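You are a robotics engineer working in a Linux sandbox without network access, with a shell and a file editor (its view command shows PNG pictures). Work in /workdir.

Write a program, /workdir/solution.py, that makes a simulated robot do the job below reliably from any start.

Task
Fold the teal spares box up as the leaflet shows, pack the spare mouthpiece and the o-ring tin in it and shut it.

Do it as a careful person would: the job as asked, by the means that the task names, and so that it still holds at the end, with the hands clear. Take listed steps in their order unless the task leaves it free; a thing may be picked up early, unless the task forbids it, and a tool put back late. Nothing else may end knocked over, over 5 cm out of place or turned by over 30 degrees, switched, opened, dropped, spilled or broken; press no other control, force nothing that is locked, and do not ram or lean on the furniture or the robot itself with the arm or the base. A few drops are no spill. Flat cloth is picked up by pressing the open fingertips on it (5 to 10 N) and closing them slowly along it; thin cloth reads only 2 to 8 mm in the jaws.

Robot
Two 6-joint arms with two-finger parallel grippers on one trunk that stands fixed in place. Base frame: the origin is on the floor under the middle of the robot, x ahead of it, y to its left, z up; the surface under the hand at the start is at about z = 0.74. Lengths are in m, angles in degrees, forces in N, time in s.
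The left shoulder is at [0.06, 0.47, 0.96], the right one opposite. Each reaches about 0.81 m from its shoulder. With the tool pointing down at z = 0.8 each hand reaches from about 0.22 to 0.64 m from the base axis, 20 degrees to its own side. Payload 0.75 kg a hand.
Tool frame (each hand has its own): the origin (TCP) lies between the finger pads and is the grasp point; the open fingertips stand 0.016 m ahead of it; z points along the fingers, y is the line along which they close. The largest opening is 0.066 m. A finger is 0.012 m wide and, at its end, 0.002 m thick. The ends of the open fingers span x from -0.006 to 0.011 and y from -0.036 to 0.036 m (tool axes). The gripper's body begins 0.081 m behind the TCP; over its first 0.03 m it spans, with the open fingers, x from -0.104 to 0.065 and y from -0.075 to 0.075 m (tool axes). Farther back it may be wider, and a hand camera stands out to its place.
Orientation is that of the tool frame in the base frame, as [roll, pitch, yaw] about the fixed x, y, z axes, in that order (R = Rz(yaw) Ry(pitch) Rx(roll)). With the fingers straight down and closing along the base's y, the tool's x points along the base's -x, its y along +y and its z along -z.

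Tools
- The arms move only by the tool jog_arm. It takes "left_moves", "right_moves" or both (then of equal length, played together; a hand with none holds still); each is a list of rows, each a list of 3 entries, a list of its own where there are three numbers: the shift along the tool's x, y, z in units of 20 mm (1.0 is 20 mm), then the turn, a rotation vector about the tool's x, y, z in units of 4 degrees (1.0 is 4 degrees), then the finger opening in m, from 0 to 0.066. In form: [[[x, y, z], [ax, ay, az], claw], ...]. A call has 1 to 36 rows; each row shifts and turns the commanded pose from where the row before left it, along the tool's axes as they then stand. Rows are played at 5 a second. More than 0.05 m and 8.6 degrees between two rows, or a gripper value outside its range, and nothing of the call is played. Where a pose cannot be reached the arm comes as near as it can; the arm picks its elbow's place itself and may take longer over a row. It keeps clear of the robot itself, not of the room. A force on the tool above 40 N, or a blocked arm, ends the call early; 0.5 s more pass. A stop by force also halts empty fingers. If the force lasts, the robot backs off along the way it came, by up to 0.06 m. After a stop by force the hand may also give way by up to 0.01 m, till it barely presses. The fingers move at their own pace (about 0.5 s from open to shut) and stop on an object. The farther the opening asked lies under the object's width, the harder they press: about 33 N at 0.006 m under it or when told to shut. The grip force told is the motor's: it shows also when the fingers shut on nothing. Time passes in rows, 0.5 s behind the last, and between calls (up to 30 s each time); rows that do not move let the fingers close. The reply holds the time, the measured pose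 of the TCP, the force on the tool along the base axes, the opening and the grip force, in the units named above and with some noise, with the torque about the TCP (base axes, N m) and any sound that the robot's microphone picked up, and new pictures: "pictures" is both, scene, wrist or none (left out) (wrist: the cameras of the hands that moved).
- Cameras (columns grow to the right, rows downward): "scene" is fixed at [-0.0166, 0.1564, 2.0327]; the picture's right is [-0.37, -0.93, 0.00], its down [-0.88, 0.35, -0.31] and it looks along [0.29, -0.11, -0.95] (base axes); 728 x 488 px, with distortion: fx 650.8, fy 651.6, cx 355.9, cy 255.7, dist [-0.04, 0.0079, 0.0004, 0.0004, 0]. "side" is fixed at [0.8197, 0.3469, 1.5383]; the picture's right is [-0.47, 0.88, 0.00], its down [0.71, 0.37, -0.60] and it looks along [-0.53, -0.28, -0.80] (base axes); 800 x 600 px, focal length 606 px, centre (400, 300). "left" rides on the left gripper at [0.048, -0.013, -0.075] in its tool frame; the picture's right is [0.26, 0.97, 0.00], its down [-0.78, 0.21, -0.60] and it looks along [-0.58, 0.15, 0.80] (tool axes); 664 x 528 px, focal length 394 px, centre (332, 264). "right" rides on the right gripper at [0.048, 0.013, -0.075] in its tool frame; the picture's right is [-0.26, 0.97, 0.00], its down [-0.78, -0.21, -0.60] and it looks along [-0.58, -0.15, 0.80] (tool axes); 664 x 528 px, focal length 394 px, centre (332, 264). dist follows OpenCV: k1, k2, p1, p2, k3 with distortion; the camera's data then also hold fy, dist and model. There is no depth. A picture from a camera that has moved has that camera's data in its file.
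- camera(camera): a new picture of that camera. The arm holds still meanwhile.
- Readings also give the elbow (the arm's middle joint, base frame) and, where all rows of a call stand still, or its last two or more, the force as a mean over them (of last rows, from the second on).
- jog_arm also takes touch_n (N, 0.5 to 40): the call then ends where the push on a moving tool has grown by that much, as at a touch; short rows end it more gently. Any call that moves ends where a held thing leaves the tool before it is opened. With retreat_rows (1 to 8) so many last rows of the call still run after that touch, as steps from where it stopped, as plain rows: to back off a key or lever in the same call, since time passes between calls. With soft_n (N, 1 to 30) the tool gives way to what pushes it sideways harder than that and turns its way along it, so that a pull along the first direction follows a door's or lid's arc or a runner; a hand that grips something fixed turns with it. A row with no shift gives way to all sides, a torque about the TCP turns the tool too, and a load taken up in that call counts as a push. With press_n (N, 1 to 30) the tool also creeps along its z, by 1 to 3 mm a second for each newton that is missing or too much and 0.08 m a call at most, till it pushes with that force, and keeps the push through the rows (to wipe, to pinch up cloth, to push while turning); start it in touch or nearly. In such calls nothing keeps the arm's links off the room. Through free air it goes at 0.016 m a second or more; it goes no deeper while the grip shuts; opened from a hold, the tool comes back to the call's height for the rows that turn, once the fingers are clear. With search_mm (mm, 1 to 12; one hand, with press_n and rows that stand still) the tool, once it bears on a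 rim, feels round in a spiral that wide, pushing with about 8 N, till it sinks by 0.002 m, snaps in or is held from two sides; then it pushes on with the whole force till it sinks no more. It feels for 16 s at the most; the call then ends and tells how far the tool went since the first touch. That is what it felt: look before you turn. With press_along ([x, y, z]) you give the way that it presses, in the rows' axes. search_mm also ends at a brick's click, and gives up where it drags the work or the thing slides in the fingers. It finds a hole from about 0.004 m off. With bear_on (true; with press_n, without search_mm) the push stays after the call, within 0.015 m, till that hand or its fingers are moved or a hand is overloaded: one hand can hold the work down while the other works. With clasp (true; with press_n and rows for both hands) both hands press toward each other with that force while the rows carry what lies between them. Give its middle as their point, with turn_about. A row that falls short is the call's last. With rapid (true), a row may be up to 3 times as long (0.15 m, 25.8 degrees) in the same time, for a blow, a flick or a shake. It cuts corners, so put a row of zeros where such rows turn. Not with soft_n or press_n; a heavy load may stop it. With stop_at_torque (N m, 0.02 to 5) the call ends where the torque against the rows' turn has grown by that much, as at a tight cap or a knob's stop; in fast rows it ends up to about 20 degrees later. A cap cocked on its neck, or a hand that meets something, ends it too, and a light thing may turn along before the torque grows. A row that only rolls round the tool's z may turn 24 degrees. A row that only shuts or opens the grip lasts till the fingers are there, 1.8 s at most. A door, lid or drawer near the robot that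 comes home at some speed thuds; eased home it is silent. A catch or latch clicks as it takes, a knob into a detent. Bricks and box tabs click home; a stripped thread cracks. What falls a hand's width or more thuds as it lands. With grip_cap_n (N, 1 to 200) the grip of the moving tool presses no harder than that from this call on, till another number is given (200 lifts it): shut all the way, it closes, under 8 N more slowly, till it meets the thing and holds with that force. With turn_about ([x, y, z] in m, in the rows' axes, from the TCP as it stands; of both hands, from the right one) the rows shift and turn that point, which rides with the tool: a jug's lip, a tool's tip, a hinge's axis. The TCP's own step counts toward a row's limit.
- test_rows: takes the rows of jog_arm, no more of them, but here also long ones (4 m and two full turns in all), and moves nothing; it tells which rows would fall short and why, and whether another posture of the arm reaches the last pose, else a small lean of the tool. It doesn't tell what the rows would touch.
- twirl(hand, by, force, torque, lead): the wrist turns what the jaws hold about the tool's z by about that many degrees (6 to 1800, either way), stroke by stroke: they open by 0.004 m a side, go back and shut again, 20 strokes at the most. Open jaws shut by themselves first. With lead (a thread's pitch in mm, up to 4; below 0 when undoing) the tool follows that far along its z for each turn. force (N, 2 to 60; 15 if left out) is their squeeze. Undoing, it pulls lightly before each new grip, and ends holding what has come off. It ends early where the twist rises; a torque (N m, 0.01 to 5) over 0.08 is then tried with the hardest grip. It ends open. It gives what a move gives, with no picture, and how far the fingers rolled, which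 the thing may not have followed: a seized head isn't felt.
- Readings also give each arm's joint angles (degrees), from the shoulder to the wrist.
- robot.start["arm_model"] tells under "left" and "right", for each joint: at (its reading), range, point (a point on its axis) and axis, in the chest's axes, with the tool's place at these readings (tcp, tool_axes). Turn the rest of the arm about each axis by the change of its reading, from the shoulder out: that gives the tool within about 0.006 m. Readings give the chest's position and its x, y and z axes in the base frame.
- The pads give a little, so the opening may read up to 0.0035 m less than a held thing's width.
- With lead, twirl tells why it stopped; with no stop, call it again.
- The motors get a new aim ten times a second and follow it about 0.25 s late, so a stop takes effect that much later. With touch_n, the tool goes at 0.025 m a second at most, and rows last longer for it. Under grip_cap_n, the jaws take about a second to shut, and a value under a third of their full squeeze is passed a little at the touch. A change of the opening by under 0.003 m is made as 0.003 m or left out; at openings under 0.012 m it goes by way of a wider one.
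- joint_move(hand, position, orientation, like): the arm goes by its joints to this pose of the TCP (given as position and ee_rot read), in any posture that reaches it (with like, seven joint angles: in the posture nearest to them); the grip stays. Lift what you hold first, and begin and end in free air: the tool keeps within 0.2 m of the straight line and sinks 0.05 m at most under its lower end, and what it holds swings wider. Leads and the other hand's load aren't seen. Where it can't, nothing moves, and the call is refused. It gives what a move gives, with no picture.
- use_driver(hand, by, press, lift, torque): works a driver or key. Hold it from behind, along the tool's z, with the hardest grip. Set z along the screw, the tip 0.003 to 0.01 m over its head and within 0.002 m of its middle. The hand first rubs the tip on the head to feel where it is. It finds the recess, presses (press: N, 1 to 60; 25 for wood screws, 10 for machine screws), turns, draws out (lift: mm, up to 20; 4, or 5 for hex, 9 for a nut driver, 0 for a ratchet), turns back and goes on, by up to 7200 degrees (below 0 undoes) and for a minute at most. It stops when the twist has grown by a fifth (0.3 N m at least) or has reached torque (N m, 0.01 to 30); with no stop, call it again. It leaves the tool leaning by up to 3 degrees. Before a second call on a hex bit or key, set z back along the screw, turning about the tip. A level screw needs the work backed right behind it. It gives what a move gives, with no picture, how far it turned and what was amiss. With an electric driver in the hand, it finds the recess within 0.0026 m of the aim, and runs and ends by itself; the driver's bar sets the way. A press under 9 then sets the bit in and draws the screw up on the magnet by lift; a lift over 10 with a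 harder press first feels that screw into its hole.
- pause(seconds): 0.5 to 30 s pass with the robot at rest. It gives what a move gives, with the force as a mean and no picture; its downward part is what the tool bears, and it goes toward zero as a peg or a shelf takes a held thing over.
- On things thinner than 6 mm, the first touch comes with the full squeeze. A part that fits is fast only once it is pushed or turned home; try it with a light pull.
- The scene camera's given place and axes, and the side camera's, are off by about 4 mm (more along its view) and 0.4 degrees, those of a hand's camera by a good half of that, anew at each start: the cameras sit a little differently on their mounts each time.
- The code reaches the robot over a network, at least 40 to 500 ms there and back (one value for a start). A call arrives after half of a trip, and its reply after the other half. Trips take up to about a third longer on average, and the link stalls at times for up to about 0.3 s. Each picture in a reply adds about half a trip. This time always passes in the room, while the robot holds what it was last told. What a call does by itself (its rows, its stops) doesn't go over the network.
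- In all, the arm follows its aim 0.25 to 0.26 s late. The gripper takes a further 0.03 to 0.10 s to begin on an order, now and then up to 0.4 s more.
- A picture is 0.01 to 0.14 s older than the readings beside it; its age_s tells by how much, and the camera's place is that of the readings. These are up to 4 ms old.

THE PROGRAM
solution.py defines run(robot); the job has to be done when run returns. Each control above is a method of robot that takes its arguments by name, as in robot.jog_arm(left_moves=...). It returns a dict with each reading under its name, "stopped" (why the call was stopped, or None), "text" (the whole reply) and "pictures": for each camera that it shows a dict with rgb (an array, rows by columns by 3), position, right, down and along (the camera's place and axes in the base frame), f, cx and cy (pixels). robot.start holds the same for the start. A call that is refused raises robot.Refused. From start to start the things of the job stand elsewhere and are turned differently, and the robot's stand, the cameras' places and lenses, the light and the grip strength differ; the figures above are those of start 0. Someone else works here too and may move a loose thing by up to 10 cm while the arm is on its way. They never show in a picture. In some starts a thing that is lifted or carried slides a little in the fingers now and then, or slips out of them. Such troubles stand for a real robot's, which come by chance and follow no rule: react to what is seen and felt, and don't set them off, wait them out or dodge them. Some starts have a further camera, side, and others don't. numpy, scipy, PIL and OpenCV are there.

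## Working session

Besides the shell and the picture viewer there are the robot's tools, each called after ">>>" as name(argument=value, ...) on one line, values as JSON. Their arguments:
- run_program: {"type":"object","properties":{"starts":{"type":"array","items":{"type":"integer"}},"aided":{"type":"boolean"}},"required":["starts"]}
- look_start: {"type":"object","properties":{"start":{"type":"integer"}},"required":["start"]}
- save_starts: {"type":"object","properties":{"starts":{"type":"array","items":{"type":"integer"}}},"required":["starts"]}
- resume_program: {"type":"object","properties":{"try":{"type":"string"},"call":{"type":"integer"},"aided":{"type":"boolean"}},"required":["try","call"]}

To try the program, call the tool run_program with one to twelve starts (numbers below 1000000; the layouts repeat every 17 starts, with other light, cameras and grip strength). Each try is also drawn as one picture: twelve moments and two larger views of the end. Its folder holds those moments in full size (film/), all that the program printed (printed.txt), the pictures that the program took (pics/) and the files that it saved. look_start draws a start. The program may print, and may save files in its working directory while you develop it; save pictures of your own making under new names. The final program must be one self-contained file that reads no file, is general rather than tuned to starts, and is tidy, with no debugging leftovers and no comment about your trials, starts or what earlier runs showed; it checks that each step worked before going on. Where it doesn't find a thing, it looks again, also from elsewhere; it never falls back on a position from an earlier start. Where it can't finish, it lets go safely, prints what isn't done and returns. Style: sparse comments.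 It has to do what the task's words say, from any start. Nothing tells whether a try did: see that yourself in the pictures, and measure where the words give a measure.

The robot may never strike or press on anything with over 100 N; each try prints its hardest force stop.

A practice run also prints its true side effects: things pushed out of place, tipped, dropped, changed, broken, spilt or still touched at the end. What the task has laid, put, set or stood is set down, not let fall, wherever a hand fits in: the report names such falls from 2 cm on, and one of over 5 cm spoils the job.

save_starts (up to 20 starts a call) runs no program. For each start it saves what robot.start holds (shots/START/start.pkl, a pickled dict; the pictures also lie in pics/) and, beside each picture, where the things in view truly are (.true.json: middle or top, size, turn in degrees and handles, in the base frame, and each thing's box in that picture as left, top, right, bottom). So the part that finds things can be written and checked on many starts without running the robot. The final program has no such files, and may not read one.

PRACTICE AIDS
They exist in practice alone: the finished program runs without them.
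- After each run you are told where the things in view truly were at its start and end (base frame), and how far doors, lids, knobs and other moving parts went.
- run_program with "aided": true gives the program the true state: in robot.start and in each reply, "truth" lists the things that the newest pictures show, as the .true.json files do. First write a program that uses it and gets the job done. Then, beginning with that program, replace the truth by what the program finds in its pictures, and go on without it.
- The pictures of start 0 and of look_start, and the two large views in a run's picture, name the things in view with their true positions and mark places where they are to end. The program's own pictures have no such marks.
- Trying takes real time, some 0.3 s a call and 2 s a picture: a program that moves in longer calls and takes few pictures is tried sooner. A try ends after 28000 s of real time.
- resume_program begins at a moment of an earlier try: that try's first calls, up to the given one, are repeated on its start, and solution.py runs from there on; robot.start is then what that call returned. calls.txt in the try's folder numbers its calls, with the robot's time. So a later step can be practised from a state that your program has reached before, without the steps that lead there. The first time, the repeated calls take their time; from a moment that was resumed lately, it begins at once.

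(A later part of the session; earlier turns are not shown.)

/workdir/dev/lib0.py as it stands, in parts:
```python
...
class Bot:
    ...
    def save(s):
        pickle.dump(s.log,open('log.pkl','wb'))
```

```bash
cd /workdir && cat src/c_see.py; cat src/dev.py
```

```text
# ---------------------------------------------------------------- seeing

FINGER = np.array([[-14.0, 36.1, -20], [-1.7, 33, 16], [8.7, 33, 16], [15.8, 49, -20]])
HOUSING = np.array([-80.0, 0.0, -105.0])  # A light-coloured part on top of each hand that may hide an edge.
# An estimate with, for each panel, the counts of edge points that bear it out and that don't.
Fit = namedtuple('Fit', 'x cov agree disagree')


def table_grid(low, high, step, height=0.0):
    xs, ys = (np.arange(a, b, step) for a, b in zip(low, high))
    return np.stack(np.broadcast_arrays(xs[:, None], ys, TABLE + height), -1)


def nudged(camera, change):
    return camera[0] + camera[1] @ change[:3], camera[1] @ spin(change[3:])


class Picture:
    def __init__(self, name, data):
        self.name = name
        self.position = 1000 * np.array(data['position'])
        self.axes = Rotation.from_matrix(np.c_[data['right'], data['down'], data['along']]).as_matrix()
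        self.K = np.array([[data['f'], 0, data['cx']], [0, data.get('fy', data['f']), data['cy']], [0, 0, 1.0]])
        self.dist = np.array(data.get('dist', np.zeros(5)), float)
        colour = np.array(data['rgb'], np.float32)
        self.light = colour.max(2)
        self.red, green, blue = np.moveaxis(colour, 2, 0)
        # A cold colour cast would make grey things look teal.
        grey = (self.light > np.median(self.light)) & (colour.min(2) > 0.7 * self.light)
        cast = np.median((green + blue)[grey] / (2 * self.red[grey] + 1)) if grey.mean() > 0.02 else 1
        self.tint = green + blue - 2 * np.clip(cast, 1, 1.12) * self.red
        self.teal = self.tint / (green + blue + 40)
        self.orange = np.minimum(self.red - green, self.red - blue - 20) / (self.red + 20)
        self.dark = 0.2 * np.percentile(self.light, 85) + 10

    def project(self, camera, points):
        q = (points - camera[0]) @ camera[1]
        x, y = (q[..., i] / np.maximum(q[..., 2], 1.0) for i in (0, 1))
        k1, k2, p1, p2, k3 = self.dist
        r2 = np.minimum(x * x + y * y, 2.0)
        k = 1 + r2 * (k1 + r2 * (k2 + r2 * k3))
        x, y = x * k + 2 * p1 * x * y + p2 * (r2 + 2 * x * x), y * k + p1 * (r2 + 2 * y * y) + 2 * p2 * x * y
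        return np.stack([x, y], -1) * np.diag(self.K)[:2] + self.K[:2, 2]

    def across(self, camera, points, ways):
        """The points' pixels and the normals of the lines through them."""
        pixels = self.project(camera, points)
        way = self.project(camera, points + 0.1 * ways) - pixels
        return pixels, np.c_[way[:, 1], -way[:, 0]] / (np.linalg.norm(way, axis=1)[:, None] + 1e-9)

    def rays(self, camera, pixels):
        flat = cv2.undistortPoints(np.asarray(pixels, float).reshape(-1, 1, 2), self.K, self.dist)[:, 0]
        return np.c_[flat, np.ones(len(flat))] @ camera[1].T

    @staticmethod
    def sample(plane, pixels):
        return map_coordinates(plane, [pixels[..., 1] - 0.5, pixels[..., 0] - 0.5], order=1, cval=np.nan)

    def scan(self, pixels, normals, reach, *planes):
        steps = np.arange(-np.ceil(reach) - 4, np.ceil(reach) + 4.1, 0.5)
        line = pixels[:, None] + steps[None, :, None] * normals[:, None]
        beside = normals[:, None, ::-1] * [2, -2]
        return steps, *(sum(self.sample(plane, line + k * beside) for k in (-1, 0, 1)) / 3 for plane in planes)

    @staticmethod
    def centre(steps, weight, best):
        """The weighted middle of the 6 px around each line's best step."""
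        window = best[:, None] + np.arange(2, 14)
        weight = np.clip(np.nan_to_num(np.take_along_axis(weight, window, 1)), 0, None) ** 2
        return (weight * steps[window]).sum(1) / (weight.sum(1) + 1e-9)

    def box_edges(self, pixels, normals, band, reach):
        """How far along each normal the teal ends or, where a band's width is given, a brown cut edge crosses it."""
        zoom = np.maximum(band / 3, 1)
        steps, teal, light, tint = self.scan(pixels, normals * zoom[:, None], reach.max(),
                                             self.teal, self.light, self.tint)
        before, at, after = teal[:, 2:-14], teal[:, 8:-8], np.maximum(teal[:, 14:-2], teal[:, 16:])
        rim = (before - np.maximum(after, 0)) * (light[:, 16:] > 1.8 * self.dark) * (after < 0.15)
        flanks = np.minimum(teal[:, :-16], teal[:, 16:])
        cut = 1.5 * (flanks - at) * (flanks > 0.2)
        strength = np.nan_to_num(np.where(band[:, None] > 0, cut, rim)) * (light[:, 2:-14] > 0.7 * self.dark)
        far = abs(steps[8:-8]) * (zoom / reach)[:, None]
        strength[far > 1] = 0
        best = (strength * (1 - 0.3 * far)).argmax(1)
        floor = np.take_along_axis(teal, best[:, None] + [0, 16], 1).min(1)[:, None]
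        offset = np.where(band > 0, self.centre(steps, floor - teal, best),
                          self.centre(steps + 0.25, -np.diff(tint), best))
        middle = len(steps) // 2
        visible = ((teal > 0.2) | (light > 2.2 * self.dark))[:, [middle - 8, middle + 8]].all(1)
        return offset * zoom, strength.max(1) > 0.2, visible & ((band == 0) | (band > 2))

    def mount_error(self, mount):
        """How a hand's camera sits off its mount, from the outlines of the open fingers; None if they don't show."""
        points, ways = np.array([(a + t * (b - a), s * unit(b - a)) for s in (1, -1)
                                 for a, b in zip(FINGER[:-1] * [1, s, 1], FINGER[1:] * [1, s, 1])
                                 for t in np.linspace(0.2, 0.85, 8)]).transpose(1, 0, 2)
        change = np.zeros(6)
        for reach in (28, 12, 5, 3):
            pixels, normals = self.across(nudged(mount, change), points, ways)
            steps, light = self.scan(pixels, normals, reach, self.light)
            rise = np.nan_to_num((light[:, 12:-4] - light[:, 4:-12]) / (light[:, 4:-12] + 30))
            found = rise.max(1) > 0.5
            edges = pixels + self.centre(steps + 0.25, np.diff(light), rise.argmax(1))[:, None] * normals

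            def misses(change):
                miss = ((self.project(nudged(mount, change), points) - edges) * normals).sum(1)
                return np.r_[miss * found, change / [4, 4, 4, 0.4, 0.4, 0.4]]

            change = least_squares(misses, change, loss='soft_l1').x
        return change if (abs(misses(change)[:-6][found]) < 1).sum() > 0.75 * len(points) else None

    def find_mouthpiece(self, camera, low, high):
        """The orange lump's middle and the heading of its line of symmetry, toward the narrow end."""
        grid = table_grid(low, high, 1.0, 10.0)
        mask = np.nan_to_num(self.sample(self.orange, self.project(camera, grid))) > 0.25
        count, labels, stats, middles = cv2.connectedComponentsWithStats(mask.astype(np.uint8))
        lumps = [i for i in range(1, count) if 600 < stats[i, 4] < 2400 and max(stats[i, 2:4]) < 70]
        if not lumps:
            return None
        lump = max(lumps, key=lambda i: stats[i, 4])
        middle, cells = middles[lump][::-1], np.argwhere(labels == lump)

        def symmetry(heading):
            normal = np.array([-sin(heading), cos(heading)])
            mirrored = cells - 2 * np.outer((cells - middle) @ normal, normal)
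            return map_coordinates((labels == lump) * 1.0, mirrored.T, order=1).sum()

        heading = max(range(-90, 90, 4), key=symmetry)
        along, across = ((cells - middle) @ turn(Z, heading)[:2, :2]).T
        return np.r_[grid[0, 0, :2] + middle, heading + 180 * (along @ across ** 2 > 0)]

    def find_tin(self, camera, low, high):
        """The middle of a light disc of the tin's size."""
        grid = table_grid(low, high, 1.0, 17.0)
        view = self.sample(self.red, self.project(camera, grid))
        slope = np.nan_to_num(np.gradient(cv2.GaussianBlur(np.log(view + 20), (0, 0), 1.0)))
        slope /= np.hypot(*slope) + 0.012
        score = 0
        for angle in range(0, 360, 10):
            outward = np.array([cos(angle), sin(angle)])
            fit = abs(np.tensordot(outward, slope, 1)) - abs(np.tensordot(outward[::-1] * [-1, 1], slope, 1))
            score = score + np.roll(fit, -np.round(22.3 * outward).astype(int), (0, 1)) / 36
        score *= cv2.blur((view > 2.2 * self.dark).astype(np.float32), (31, 31)) > 0.75
        best = np.unravel_index(score.argmax(), score.shape)
        return np.r_[grid[best][:2], 0] if score[best] > 0.5 else None


class Tracker:
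    """One Gaussian estimate of the box's place and hinges and of the errors of the arms and cameras."""

    def __init__(self, motion):
        self.arms = motion.arms
        spread = [5.0, 5.0, 2.0] + [0.3] * len(HINGES)
        self.errors, self.mounts, self.carried = {}, {}, {}
        for hand, arm in self.arms.items():
            self.errors[hand] = slice(len(spread), len(spread) + 12)
            spread += [1.0, 0.7, 0.7, 3.0, 3.0, 3.0] + [2.5] * 3 + [4.0] * 3
            start = Picture(hand, motion.robot.start['pictures'][hand])
            self.carried[hand] = (start.position - arm.read.p) @ arm.read.R, arm.read.R.T @ start.axes
        for name in HANDS + ('scene',):
            self.mounts[name] = slice(len(spread), len(spread) + 6)
            spread += [0.3, 0.3, 0.3, 0.1, 0.1, 0.1] if name in HANDS else [3.0, 3.0, 5.0, 0.4, 0.4, 0.4]
        self.x, self.cov = np.zeros(len(spread)), np.diag(np.square(spread))
        self.unfitted, self.locked = set(HANDS), {'top'}
        for hand, arm in self.arms.items():
            arm.error = self.x[self.errors[hand]]
            self.fit_mount(Picture(hand, motion.robot.start['pictures'][hand]))

    def fit_mount(self, picture):
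        if picture.name in self.unfitted and self.arms[picture.name].read.gap > OPEN - 1:
            change = picture.mount_error(self.carried[picture.name])
            if change is not None:
                self.x[self.mounts[picture.name]] = change
                self.unfitted.remove(picture.name)

    def __getitem__(self, hinge):
        return self.x[3 + HINGES.index(hinge)]

    @property
    def place(self):
        return self.x[:3].copy()

    def set(self, index, value, spread):
        self.x[index] = value
        self.cov[index, :] = self.cov[:, index] = 0
        self.cov[index, index] = spread ** 2

    def expect(self, angles, spread=8.0):
        for hinge, angle in angles.items():
            self.set(3 + HINGES.index(hinge), angle, spread)

    def lock(self, angles):
        self.expect(angles, 0.5)
        self.locked.update(angles)

    def moved_to(self, place, spread=5.0):
        for index, value in enumerate(place):
            self.set(index, value, spread * (1, 1, 0.4)[index])

    def age(self):
        drift = np.zeros(len(self.x))
        drift[3:SHAPE] = [0.75 * (h not in self.locked) for h in HINGES]
        for errors in self.errors.values():
            drift[errors] = [0.02] * 3 + [0.1] * 3 + [0.05] * 3 + [0.2] * 3
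        self.cov += np.diag(drift ** 2)

    def camera(self, picture, x=None):
        x = self.x if x is None else x
        p, R = picture.position, picture.axes
        if picture.name in HANDS:
            arm, (offset, axes) = self.arms[picture.name], self.carried[picture.name]
            p, R = arm.true_pose(arm.inverse(p - R @ axes.T @ offset, R @ axes.T), x[self.errors[picture.name]])
            p, R = p + R @ offset, R @ axes
        return nudged((p, R), x[self.mounts[picture.name]])

    def search(self, pictures, span):
        """Puts the box where its shape covers most teal and least else."""
        step, half = 4.0, 76
        grid = table_grid((STAND, -600), (750, 600), step)
        views = []
        for picture in pictures:
            camera = self.camera(picture)
            teal, light = (picture.sample(plane, picture.project(camera, grid))
                           for plane in (picture.teal, picture.light))
            views.append((camera[0], np.where(teal > 0.2, 1, -1 * (light > 2.2 * picture.dark)).astype(np.float32)))
        best, middle = (-np.inf, None), np.r_[self.x[:2], TABLE]
        for yaw in self.x[2] + np.arange(-span, span, 3):
            placed, score = placements(np.r_[middle[:2], yaw, self.x[3:SHAPE]]), 0
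            for eye, evidence in views:
                mask = np.zeros((2 * half + 1,) * 2, np.float32)
                for panel, R, t in zip(PANELS.values(), *placed):
                    rays = panel.outline @ R.T + t - eye
                    shadow = eye + rays * (TABLE - eye[2]) / np.minimum(rays[:, 2:], -20) - middle
                    cv2.fillConvexPoly(mask, np.round(shadow[:, 1::-1] / step + half).astype(np.int32), 1)
                kernel = 2 * mask - cv2.dilate(mask, np.ones((9, 9)))
                score = score + cv2.filter2D(evidence, -1, kernel, borderType=cv2.BORDER_CONSTANT)
            cell = np.unravel_index(score.argmax(), score.shape)
            best = max(best, (score[cell], (*grid[cell][:2], yaw)))
        self.moved_to(best[1])

    def edges(self, picture, camera, shape):
        """The rim points that should show: against the background or, as cut edges, against the box itself."""
        placed = placements(shape)
        R, t = (m[RIM_OWNER] for m in placed)
        points, ways = np.einsum('nij,nj->ni', R, RIM) + t, np.einsum('nij,nj->ni', R, RIM_WAY)
        pixels, normals = picture.across(camera, points, ways)
        depth = np.maximum((points - camera[0]) @ camera[1][:, 2], 1)
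        scale = np.maximum(picture.K[0, 0] / depth, 1.0)
        hits = np.array([first_hit(placed, camera[0], picture.rays(camera, pixels + k * scale[:, None] * normals))
                         for k in (-5.4, -3, -0.9, 0.9, 3, 5.4)])
        covered = np.isfinite(hits)
        normals[covered[3]] *= -1
        rim = (covered[1:3].all(0) & ~covered[3:].any(0)) | (covered[3:5].all(0) & ~covered[:3].any(0))
        face = R[:, :, 2] * CARD / 2
        band = abs(((picture.project(camera, points + face) - pixels) * normals).sum(1)) * 2
        inner = RIM_CUT & covered[1:5].all(0) & (hits[2:4].min(0) > depth - 3) & (hits[2:4].max(0) > depth + 8)
        inner &= (band > 1.2) & ((np.cross(ways, face) * (camera[0] - points)).sum(1) > 0)
        facing = (R[:, :, 2] * (camera[0] - points)).sum(1)
        rim &= (abs(facing) * 50 * picture.K[0, 0] > 8 * depth ** 2) | (band > 2)
        keep = (rim | inner) & (depth > 25) & (points[:, 0] > STAND)
        keep &= (abs(pixels / picture.red.shape[::-1] - 0.5) < 0.49).all(1)
        sight = (points - camera[0]) / np.linalg.norm(points - camera[0], axis=1)[:, None]
        for arm in self.arms.values():
            housing = arm.read.p + arm.read.R @ HOUSING - camera[0]
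            keep &= (np.linalg.norm(np.cross(sight, housing), axis=1) > 40) | (sight @ housing < 0)
        toward = (np.sign(facing) * rim)[:, None]
        pixels = picture.project(camera, points + toward * face)
        return [a[keep] for a in (RIM_OWNER, RIM + toward * Z * CARD / 2, pixels, normals, band * inner, scale)]

    def linearise(self, picture, z):
        """The edges, and how they move with the estimate and with this picture's own wobble (the last six of z)."""
        def view(z):
            return nudged(self.camera(picture, z), z[-6:])

        def points(z):
            R, t = placements(z[:SHAPE])
            return np.einsum('nij,nj->ni', R[owner], local) + t[owner]

        camera, index, eps = view(z), np.arange(len(z)), 0.01
        owner, local, pixels, normals, band, scale = self.edges(picture, camera, z[:SHAPE])
        J, world = np.zeros((len(owner), len(z))), points(z)
        here = picture.project(camera, world)
        for i in np.r_[:SHAPE, index[self.errors.get(picture.name, slice(0))], index[self.mounts[picture.name]],
                       index[-6:]]:
            other = z + eps * (index == i)
            there = picture.project(camera, points(other)) if i < SHAPE else picture.project(view(other), world)
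            J[:, i] = ((there - here) * normals).sum(1) / eps
        return owner, pixels, normals, band, scale, J

    def fit(self, pictures):
        n = len(self.x)
        wobbles = np.concatenate([[0.5] * 3 + [0.15] * 3 if p.name in HANDS else [0.2] * 3 + [0.02] * 3
                                  for p in pictures])
        prior = np.diag(np.r_[np.zeros(n), wobbles ** 2])
        prior[:n, :n] = self.cov
        stiffness, mean = np.linalg.inv(prior), np.r_[self.x, np.zeros(len(wobbles))]
        z = mean.copy()
        for limit in (60, 40, 25, 15, 10, 6, 4, 3):
            parts = [(np.zeros((0, len(z))), [], [], [], np.zeros(0, int), np.zeros(0, bool), np.zeros(0, bool))]
            for k, picture in enumerate(pictures):
                own = np.r_[:n, n + 6 * k:n + 6 * k + 6]
                owner, pixels, normals, band, scale, J = self.linearise(picture, z[own])
                if len(J):
                    spread = np.sqrt(((J @ prior[np.ix_(own, own)]) * J).sum(1))
                    reach = np.maximum(np.clip(3 * spread + 2, 3, limit), 1.2 * scale)
                    miss, found, visible = picture.box_edges(pixels, normals, band, reach)
                    parts.append((J @ np.eye(len(z))[own], miss, reach, scale, owner, found, visible))
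            J, miss, reach, scale, owner, found, visible = map(np.concatenate, zip(*parts))
            step, noise = np.zeros(len(z)), np.maximum(reach / 4, 0.8)
            for _ in range(4):
                weight = found / (noise ** 2 + (miss - J @ step) ** 2) * noise / (noise + abs(miss - J @ step) / 2)
                total = stiffness + (J.T * weight) @ J
                step = np.linalg.solve(total, J.T @ (weight * miss) + stiffness @ (mean - z))
            z += step
        agree = found & (abs(miss - J @ step) < np.maximum(1.5, 0.75 * scale))
        counts = (np.bincount(owner[chosen], minlength=len(PANELS)) for chosen in (agree, visible & ~agree))
        return Fit(z[:n], np.linalg.inv(total)[:n, :n], *counts)

    def supposing(self, pictures, angles, shift):
        """The fit if the hinges stand near these angles and the box has slid by about that much."""
        x, cov = self.x.copy(), self.cov.copy()
        self.cov[:3, :3] += np.diag(np.square([shift, shift, shift / 2]))
        self.expect(angles)
        fit = self.fit(pictures)
        self.x[:], self.cov = x, cov
        return fit

    def update(self, pictures, outcomes=()):
        """Keeps the outcome (hinge angles) that fits best, with the box moved as little as need be.

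        The last outcome is the likeliest; another has to fit clearly better."""
        for picture in pictures:
            self.fit_mount(picture)
        self.age()
        trials = []
        for shift, handicap in ((1.0, 0), (4.0, 8), (15.0, 16)):
            for angles in outcomes or [{}]:
                fit = self.supposing(pictures, angles, shift)
                likely = 8 if outcomes and angles is outcomes[-1] else 0
                trials.append((fit.agree.sum() - fit.disagree.sum() + likely - handicap, fit, angles, shift))
            _, best, angles, shift = max(trials, key=lambda trial: trial[0])
            if best.disagree.sum() < 0.2 * best.agree.sum():
                break
        for i, hinge in enumerate(HINGES, 1):
            if outcomes and hinge not in self.locked and best.disagree[i] > max(best.agree[i], 10):
                for other in [{**angles, hinge: best.x[2 + i] + change} for change in (-36, -18, 18, 36)]:
                    fit = self.supposing(pictures, other, shift)
                    if fit.agree.sum() > best.agree.sum() + 12 and fit.disagree.sum() < best.disagree.sum():
                        best, angles = fit, other
        if best.agree.sum() < max(20, 2 * best.disagree.sum()):
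            return False
        self.x[:], self.cov = best.x, best.cov
        for arm in self.arms.values():
            arm.goal = Pose(*arm.true_pose(arm.joints), *arm.goal[2:])
        return True


# ======== development only
import pickle, copy, os, sys, time
np.set_printoptions(precision=1, suppress=True, linewidth=200)
TN={'front':'front wall','top':'wall top','inner':'inner wall','back':'back wall','lid':'lid','flap':'lid flap'}
for _s,_n in(('+','right'),('-','left')):
    TN.update({'side'+_s:_n+' side','front ear'+_s:_n+' front ear','back ear'+_s:_n+' back ear','wing'+_s:_n+' lid wing'})
SH={'front':'FW','top':'WT','inner':'IW','back':'BW','lid':'LID','flap':'FL','side+':'S+','side-':'S-','front ear+':'F+','front ear-':'F-','back ear+':'B+','back ear-':'B-','wing+':'W+','wing-':'W-'}
PIV={'front':(0,-59.6),'back':(0,59.6),'side-':(-81,0),'side+':(81,0),'lid':(0,113.7),'flap':(0,225.5),'top':(0,-113.7),'inner':(0,-118.3),'wing-':(-77.5,170.1),'wing+':(77.5,170.1)}
def things(r):
    t=r.get('truth') or []
    if isinstance(t,dict): t=t['things']
    return {x['name'].replace('teal spares box','').strip():x for x in t}
def true_shape(T,old):
    s=np.array(old,float)
    for i,h in enumerate(HINGES):
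        if TN[h] in T: s[3+i]=T[TN[h]]['now']
    if '' in T: s[2]=T['']['yaw'] if abs(T['']['yaw']-s[2])>2 else s[2]
    N=list(PANELS); free=[0,1,2]+[3+HINGES.index(h) for h in('back','lid','front','top') if TN[h] not in T]; s0=s.copy()
    def res(z):
        q=s0.copy(); q[free]=z; R,t=placements(q); o=[(z-s0[free])*.02]
        for h,p in PIV.items():
            if TN[h] in T: k=N.index(h); o.append((R[k]@np.r_[p,0]+t[k]-1000*np.array(T[TN[h]]['pivot']))*[1,1,.5])
        if '' in T: o+=[q[:2]-1000*np.array(T['']['centre'][:2]),[(q[2]-T['']['yaw'])*.8]]
        return np.concatenate(o)
    s[free]=least_squares(res,s[free]).x
    return s
LOG=open('log.txt','w')
def log(*a): print(*a,file=LOG,flush=True)
_print=print
def say(*a): _print(*a); log(*a)
class Count:
    def __init__(s,robot,n=0): s._r=robot; s.n=n; s.start=robot.start; s.Refused=robot.Refused; s.T={}; s.pics=0; s.last=robot.start
    def __getattr__(s,k):
        if k.startswith('_'): raise AttributeError(k)
        f=getattr(s._r,k)
        def g(**kw):
            s.n+=1
            if k=='joint_move': log('   #%d JOINT_MOVE'%s.n,kw['hand'],(np.array(s.last[kw['hand']+'_joint angles'])-kw['like']))
            try: r=s.last=f(**kw)
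            except s.Refused as e: log('   #%d REFUSED'%s.n,str(e)[:200]); s.n-=1; raise
            if k=='camera': s.T.update(things(r)); s.pics+=1
            else:
                for l in r['text'].split('\n'):
                    if not l.startswith(('time_s','left_','right_','chest','left joints','right joints','stop','head')): log('   #%d TEXT'%s.n,l[:200])
                F=[np.linalg.norm(r[h+'_wrist_force']) for h in HANDS]
                if max(F)>27: log('   #%d FORCE'%s.n,sys._getframe(3).f_code.co_name,np.array(r['left_wrist_force']),np.array(r['right_wrist_force']))
                if r.get('stopped'): log('   #%d STOP'%s.n,r['stopped'][:90])
            return r
        return g
_fit=Tracker.fit
def fit(s,pictures):
    r=_fit(s,pictures); s.counts=getattr(s,'counts',[])+['%d/%d'%(r.agree.sum(),r.disagree.sum())]; return r
Tracker.fit=fit
def freeze(j):
    return copy.deepcopy(dict(arms={h:{k:tuple(v) if isinstance(v,Pose) else v for k,v in a.__dict__.items()} for h,a in j.arms.items()},box={k:v for k,v in j.box.__dict__.items() if k!='arms'},
        job={k:v for k,v in j.__dict__.items() if k not in('arms','box','robot','reply','snaps','looks','steps')}))
def thaw(j,d):
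    j.__dict__.update(d['job']); j.__dict__.pop('latched',0); j.box.__dict__.update(d['box'])
    for h,a in j.arms.items():
        a.__dict__.update(d['arms'][h]); a.goal=Pose(*a.goal); a.read=Pose(*a.read); a.error=j.box.x[j.box.errors[h]]
class Dev(Job):
    def look(s,*hands,outcomes=(),**kw):
        s.robot.T={}; s.box.counts=[]; pre=dict(state=freeze(s),hands=hands,outcomes=outcomes,first=s.robot.n+1); ok='FAIL '
        try: super().look(*hands,outcomes=outcomes,**kw); ok=''
        finally:
            x,sd=s.box.x[:SHAPE],np.sqrt(np.diag(s.box.cov))[:SHAPE]; old=s.__dict__.get('shown',np.zeros(SHAPE))
            t=true_shape(s.robot.T,x) if s.robot.T else x.copy(); e=x-t
            txt='[%.0f %.0f %.1f]'%tuple(t[:3])+(' e(%.1f %.1f %.1f)'%tuple(e[:3]) if s.robot.T else '')
            for i,h in enumerate(HINGES,3):
                if abs(t[i]-old[i])>=1.5 or abs(e[i])>=2 or sd[i]>2.5: txt+=' %s%.0f'%(SH[h],t[i])+('(%+.0f)'%e[i] if abs(e[i])>=1 else '')+('~%.0f'%sd[i] if sd[i]>2.5 else ''); old[i]=t[i]
            s.shown=old; fr=sys._getframe(1)
            while fr.f_code.co_name in('check','approach','get_ready','look_round'): fr=fr.f_back
            log('#%d %s%s %s'%(s.robot.n,ok,'>' if fr.f_code.co_name=='until' else fr.f_code.co_name,''.join(h[0] for h in hands)),txt,'n%d'%len(s.box.counts),max(s.box.counts or ['0/0'],key=lambda c:eval(c.replace('/','-'))))
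            pre['true']=t; pre['last']=s.robot.n; s.looks.append(pre); pickle.dump(s.looks,open('looks.pkl','wb'))
    def spot(s,item,camera,near=None):
        s.robot.T={}; r=super().spot(item,camera,near); t=s.robot.T.get({'tin':'o-ring tin','mouthpiece':'spare mouthpiece'}[item])
        log('#%d spot'%s.robot.n,item,camera,r,'' if t is None or r is None else 'e%s'%(r-np.r_[1000*np.array(t['centre'][:2]),t['yaw']+90 if item!='tin' else 0]),'' if r is not None or t is None else 'MISSED %s'%t['centre'])
        return r
    def until(s,what,done,act,outcomes=(),tries=3):
        n=[0]
        def act2():
            n[0]+=1
            try: return act()
            except Failed as e: log('#%d FAILED'%s.robot.n,what,e); raise
        try: super().until(what,done,act2,outcomes,tries)
        finally:
            if n[0]>1: s.retries.append('%s x%d'%(what,n[0]))
        if n[0]: s.mark(what)
    def mark(s,what):
        s.snaps[s.robot.n]=freeze(s); pickle.dump(s.snaps,open('snaps.pkl','wb')); log('MARK',what,s.robot.n)
    def at(s,h,finger=0,across=3.5):
        a=s.arms[h];p=a.here();Q=turn(Z,s.box.place[2])
        return '%s tip %s off %s F %s o%.1f'%(h[0],Q.T@(p.p+p.R@[across,finger*p.gap/2,16]-np.r_[s.box.place[:2],TABLE]),Q.T@(p.p-a.goal.p),np.round(Q.T@s.reply[h+'_wrist_force']).astype(int),p.gap)
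_run=run
def run(robot):
    global Job
    c=Count(robot,RES[1] if RES else 0); t0=time.time()
    if RES: c.start=pickle.load(open('/workdir/shots/0/start.pkl','rb'))
    j=Dev(c); j.snaps={}; j.looks=[]; j.retries=[]; j.stage=0
    if RES:
        sn=pickle.load(open('/workdir/runs/%s/snaps.pkl'%RES[0],'rb')); thaw(j,sn[RES[1]]); j.snaps={k:v for k,v in sn.items() if k<=RES[1]}
    steps=j.steps()
    def wrap(i,f):
        def g(): f(); j.stage=i+1; j.mark('STEP %d'%i)
        return g
    j.steps=lambda:[(w,wrap(i,f)) for i,(w,f) in enumerate(steps) if j.stage<=i<=UPTO]
    Job=lambda robot:j
    _run(c); say('retries:',j.retries,'calls',c.n,'pics',c.pics,'real %.0fs cpu %.0fs'%(time.time()-t0,time.process_time()),time.strftime('%H:%M:%S',time.gmtime(t0)))
```

```bash
cd /workdir && ls runs/081_start75 runs/081_start75/pics | head -150; cat runs/081_start75/printed.txt; sed -n '205,275p' runs/081_start75/calls.txt | cut -c1-260
```

```text
runs/081_start75:
calls.txt
film
film.png
pics
printed.txt
solution.py

runs/081_start75/pics:
000_left.json
000_left.png
000_right.json
000_right.png
000_scene.json
000_scene.png
000_side.json
000_side.png
006_left.json
006_left.png
007_right.json
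007_right.png
008_scene.json
008_scene.png
009_scene.json
009_scene.png
010_scene.json
010_scene.png
015_left.json
015_left.png
018_left.json
018_left.png
021_left.json
021_left.png
026_right.json
026_right.png
029_right.json
029_right.png
032_right.json
032_right.png
035_scene.json
035_scene.png
036_scene.json
036_scene.png
039_right.json
039_right.png
042_right.json
042_right.png
058_right.json
058_right.png
059_right.json
059_right.png
060_scene.json
060_scene.png
065_scene.json
065_scene.png
074_left.json
074_left.png
075_right.json
075_right.png
076_scene.json
076_scene.png
080_scene.json
080_scene.png
088_left.json
088_left.png
089_right.json
089_right.png
090_scene.json
090_scene.png
094_left.json
094_left.png
097_left.json
097_left.png
099_left.json
099_left.png
102_left.json
102_left.png
104_left.json
104_left.png
109_right.json
109_right.png
112_right.json
112_right.png
114_right.json
114_right.png
117_right.json
117_right.png
119_right.json
119_right.png
126_left.json
126_left.png
136_left.json
136_left.png
137_scene.json
137_scene.png
141_left.json
141_left.png
152_left.json
152_left.png
153_right.json
153_right.png
154_scene.json
154_scene.png
158_right.json
158_right.png
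168_right.json
168_right.png
169_scene.json
169_scene.png
173_right.json
173_right.png
183_left.json
183_left.png
184_right.json
184_right.png
185_scene.json
185_scene.png
189_scene.json
189_scene.png
196_left.json
196_left.png
197_right.json
197_right.png
198_scene.json
198_scene.png
202_scene.json
202_scene.png
209_left.json
209_left.png
210_right.json
210_right.png
211_scene.json
211_scene.png
215_scene.json
215_scene.png
222_left.json
222_left.png
223_right.json
223_right.png
224_scene.json
224_scene.png
228_right.json
228_right.png
241_left.json
241_left.png
242_right.json
242_right.png
243_scene.json
243_scene.png
248_right.json
fold an ear: stopped in row 17 (left hand): the force on the tool passed its limit at 40 N (the readings are from after the stop); the commanded pose is now the measured one
Stopped: could not latch the front wall. Not done: latch the front wall; fold the back wall, wings and flap; pack the mouthpiece; pack the tin; shut the lid.
205 347.3 s jog_arm
206 348.9 s jog_arm
207 355.3 s jog_arm
208 363.9 s pause
209 367.1 s jog_arm
210 368.9 s jog_arm
211 371.1 s jog_arm
212 376.5 s jog_arm
213 376.6 s camera
214 376.7 s camera
215 376.9 s camera
216 379.4 s jog_arm
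217 387.2 s jog_arm
218 392.4 s jog_arm
219 393.6 s jog_arm
220 393.7 s camera
221 395.5 s jog_arm
222 396.9 s jog_arm
223 398.1 s jog_arm
224 399.4 s jog_arm
225 403.4 s jog_arm
226 404.1 s jog_arm
227 405.5 s jog_arm
228 406.7 s jog_arm
229 407.5 s jog_arm
230 408.9 s jog_arm
231 410.1 s jog_arm
232 412.1 s jog_arm
233 413.1 s jog_arm
234 420.9 s jog_arm
235 421.9 s jog_arm
236 422.7 s joint_move
237 423.5 s joint_move
238 423.6 s camera
239 423.7 s camera
240 423.9 s camera
241 454.9 s jog_arm
242 458.1 s jog_arm
243 461.3 s jog_arm
244 461.4 s camera
245 463.0 s jog_arm
246 464.1 s jog_arm
247 469.4 s jog_arm
248 470.4 s jog_arm
249 472.6 s jog_arm
250 475.2 s jog_arm
251 475.2 s camera
252 475.4 s camera
253 475.6 s camera
254 482.8 s jog_arm
255 486.4 s jog_arm
256 487.8 s jog_arm
257 487.9 s camera
258 489.1 s jog_arm
259 490.5 s jog_arm
260 491.7 s jog_arm
261 493.1 s jog_arm
262 499.5 s jog_arm
263 508.1 s pause
264 511.4 s jog_arm
265 513.2 s jog_arm
266 515.4 s jog_arm
267 521.4 s jog_arm
268 521.5 s camera
269 521.7 s camera
270 521.8 s camera
271 526.4 s jog_arm
272 534.2 s jog_arm
273 539.4 s jog_arm
274 540.6 s jog_arm
275 540.6 s camera
```

```bash
cd /workdir && ls runs/081_start75/pics | grep png | sed -n '75,200p' | tr '\n' ' '; python3 - <<'E'
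from PIL import Image, ImageDraw
d='runs/081_start75/pics/'
names=['222_left','223_right','228_right','241_left','242_right','243_scene','248_right']
import os
more=[f[:-4] for f in sorted(os.listdir(d)) if f.endswith('png') and int(f[:3])>248][:5]
names+=more
W,H=498,396
im=Image.new('RGB',(W*4,H*3))
for i,n in enumerate(names):
    a=Image.open(d+n+'.png').convert('RGB')
    if 'scene' in n: a=a.crop((230,100,560,362))
    a=a.resize((W,H)); ImageDraw.Draw(a).text((5,5),n,fill=(255,255,0)); im.paste(a,(i%4*W,i//4*H))
im.save('tmp/m75.png')
E
```

```text
275_scene.png 282_left.png 283_right.png 284_scene.png 288_left.png 300_left.png 301_right.png 302_scene.png 307_left.png 319_left.png 320_right.png 321_scene.png 322_scene.png 323_scene.png 327_right.png 343_right.png 344_scene.png 348_scene.png 373_left.png 374_right.png 375_scene.png 379_scene.png 404_left.png 405_right.png 406_scene.png 410_scene.png 435_left.png 436_right.png 437_scene.png 441_scene.png 466_left.png 467_right.png 468_scene.png 472_scene.png 497_left.png 498_right.png 499_scene.png 503_scene.png 527_left.png 528_right.png 529_scene.png 533_scene.png 557_left.png 558_right.png 559_scene.png 563_scene.png 587_left.png 588_right.png 589_scene.png 
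```

View /workdir/tmp/m75.png

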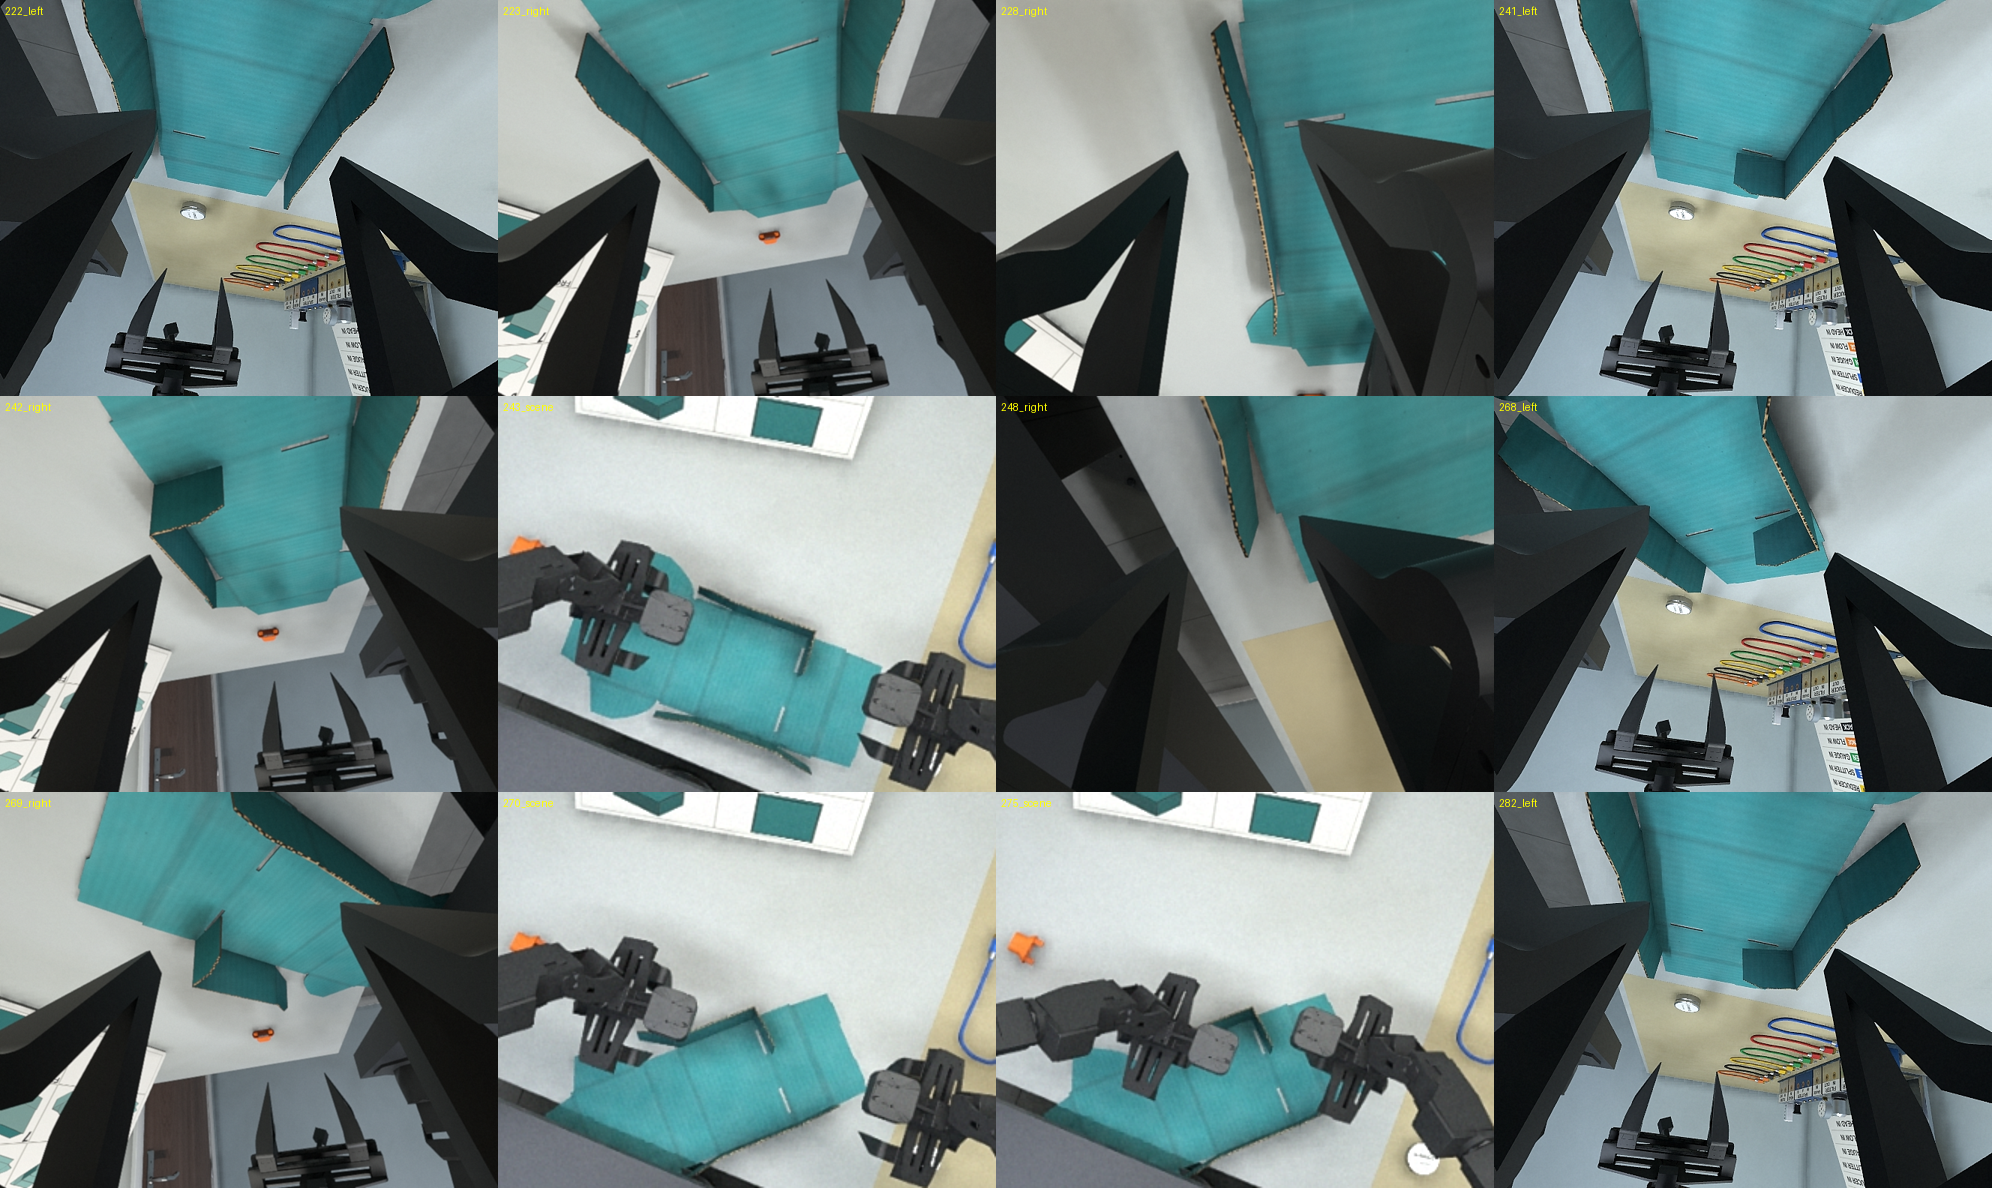

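```bash
cd /workdir && for r in 070_start18 073_start33; do echo == $r; grep -n -B8 -A14 'STOP' runs/$r/log.txt | cut -c1-200 | head -60; done; echo; grep -h 'FORCE' runs/08*/log.txt runs/079*/log.txt 2>/dev/null | awk '{print $3}' | sort | uniq -c; ls runs/081_start75/film
```

```text
== 070_start18
220-   #226 TEXT head pan, tilt: [4.0, 51.2]
221-   #227 TEXT head pan, tilt: [4.0, 51.2]
222-   #228 TEXT head pan, tilt: [4.0, 51.2]
223-#229 fold l [344 -13 4.0] e(2.7 -1.1 -0.1) S+89(+2) B+88(+2) n1 77/2
224-   #230 TEXT head pan, tilt: [4.0, 51.2]
225-   #231 TEXT head pan, tilt: [4.0, 51.2]
226-   #232 TEXT head pan, tilt: [4.0, 51.2]
227-   #233 TEXT head pan, tilt: [4.0, 51.2]
228:   #233 STOP stopped in row 2 (right hand): the force on the tool passed its limit at 40 N (the reading
229-#233 FAILED fold an ear stopped in row 2 (right hand): the force on the tool passed its limit at 40 N (the readings are from after the stop); the commanded pose is now the measured one
230-   #234 TEXT head pan, tilt: [4.0, 51.2]
231-   #235 TEXT head pan, tilt: [4.0, 51.2]
232-   #236 TEXT head pan, tilt: [4.0, 51.2]
233-   #237 TEXT head pan, tilt: [4.0, 51.2]
234-   #238 TEXT head pan, tilt: [4.0, 51.2]
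235-   #239 TEXT head pan, tilt: [4.0, 51.2]
236-   #240 TEXT head pan, tilt: [4.0, 51.2]
237-   #241 TEXT head pan, tilt: [4.0, 51.2]
238-   #242 TEXT head pan, tilt: [4.0, 51.2]
239-   #243 TEXT head pan, tilt: [4.0, 51.2]
240-   #244 JOINT_MOVE left [ 0.5  0.1  0.   0.3 -0.5 -0.4  0.6]
241-   #244 TEXT head pan, tilt: [4.0, 51.2]
242-   #245 JOINT_MOVE right [-0.1  0.5  0.  -0.3  0.1  0.3 -0.4]
== 073_start33
56-MARK fold an ear 203
57-#208 fold r [348 -11 4.3] e(3.1 -1.7 -0.2) n3 42/14
58-#221 > lrs [348 -11 4.2] e(3.0 -2.4 -0.1) F-87 n3 576/48
59-MARK fold an ear 221
60-#225 fold l [348 -11 4.2] e(3.0 -2.6 -0.3) S+89(+1) n1 116/3
61-#238 > lrs [348 -10 4.4] e(2.9 -2.5 -0.1) S+92 B+87(+2) n3 573/65
62-MARK fold an ear 238
63-#243 fold l [348 -10 4.4] e(2.4 -3.1 -0.0) n1 78/2
64:   #247 STOP stopped in row 1 (right hand): the force on the tool passed its limit at 40 N (the reading
65-#247 FAILED fold an ear stopped in row 1 (right hand): the force on the tool passed its limit at 40 N (the readings are from after the stop); the commanded pose is now the measured one
66-   #258 JOINT_MOVE left [-0.1  0.3  0.  -0.1 -0.3  0.   0.2]
67-   #259 JOINT_MOVE right [-0.   0.1  0.  -0.1  0.   0.2 -0. ]
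68-#262 > lrs [346 -10 4.9] e(3.2 -2.6 -0.1) B--10 n3 566/63
69-#267 fold l [346 -10 4.9] e(2.7 -3.1 0.0) n1 74/3
70-#280 > lrs [346 -10 5.1] e(2.7 -2.7 -0.0) IW0(-2) S-90 B-88(+2) n3 593/50
71-MARK fold an ear 280
72-MARK STEP 3 280
73-#281 spot mouthpiece scene [357.3 299.5 106. ] e[ 2.3 -1.5 -1. ] 
74-#284 spot mouthpiece left [356.4 299.3 106. ] e[ 1.4 -1.7 -1. ] 
75-#286 spot mouthpiece left [356.1 299.5 106. ] e[ 1.1 -1.5 -1. ] 
76-#299 spot mouthpiece left [390.7 328.  106. ] e[ 1.7  0.  -2. ] 
77-#301 > ls [346 -10 5.1] e(2.4 -2.7 -0.0) IW0(-2) n1 380/16
78-MARK set the mouthpiece aside 301

      3 act2
     17 move
00_0s.png
01_58s.png
02_153s.png
03_280s.png
04_397s.png
05_552s.png
06_625s.png
07_797s.png
08_855s.png
09_913s.png
10_1030s.png
11_1100s.png
```

```bash
cd /workdir && python3 - <<'E'
from PIL import Image, ImageDraw
d='runs/081_start75/pics/'
names=['248_right','283_right','284_scene','288_left','300_left','301_right','302_scene','320_right','321_scene','344_scene','374_right','375_scene']
W,H=498,396
im=Image.new('RGB',(W*4,H*3))
for i,n in enumerate(names):
    a=Image.open(d+n+'.png').convert('RGB')
    if 'scene' in n: a=a.crop((230,100,560,362))
    a=a.resize((W,H)); ImageDraw.Draw(a).text((5,5),n,fill=(255,255,0)); im.paste(a,(i%4*W,i//4*H))
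im.save('tmp/m75.png')
E
```

```text
(no output)
```

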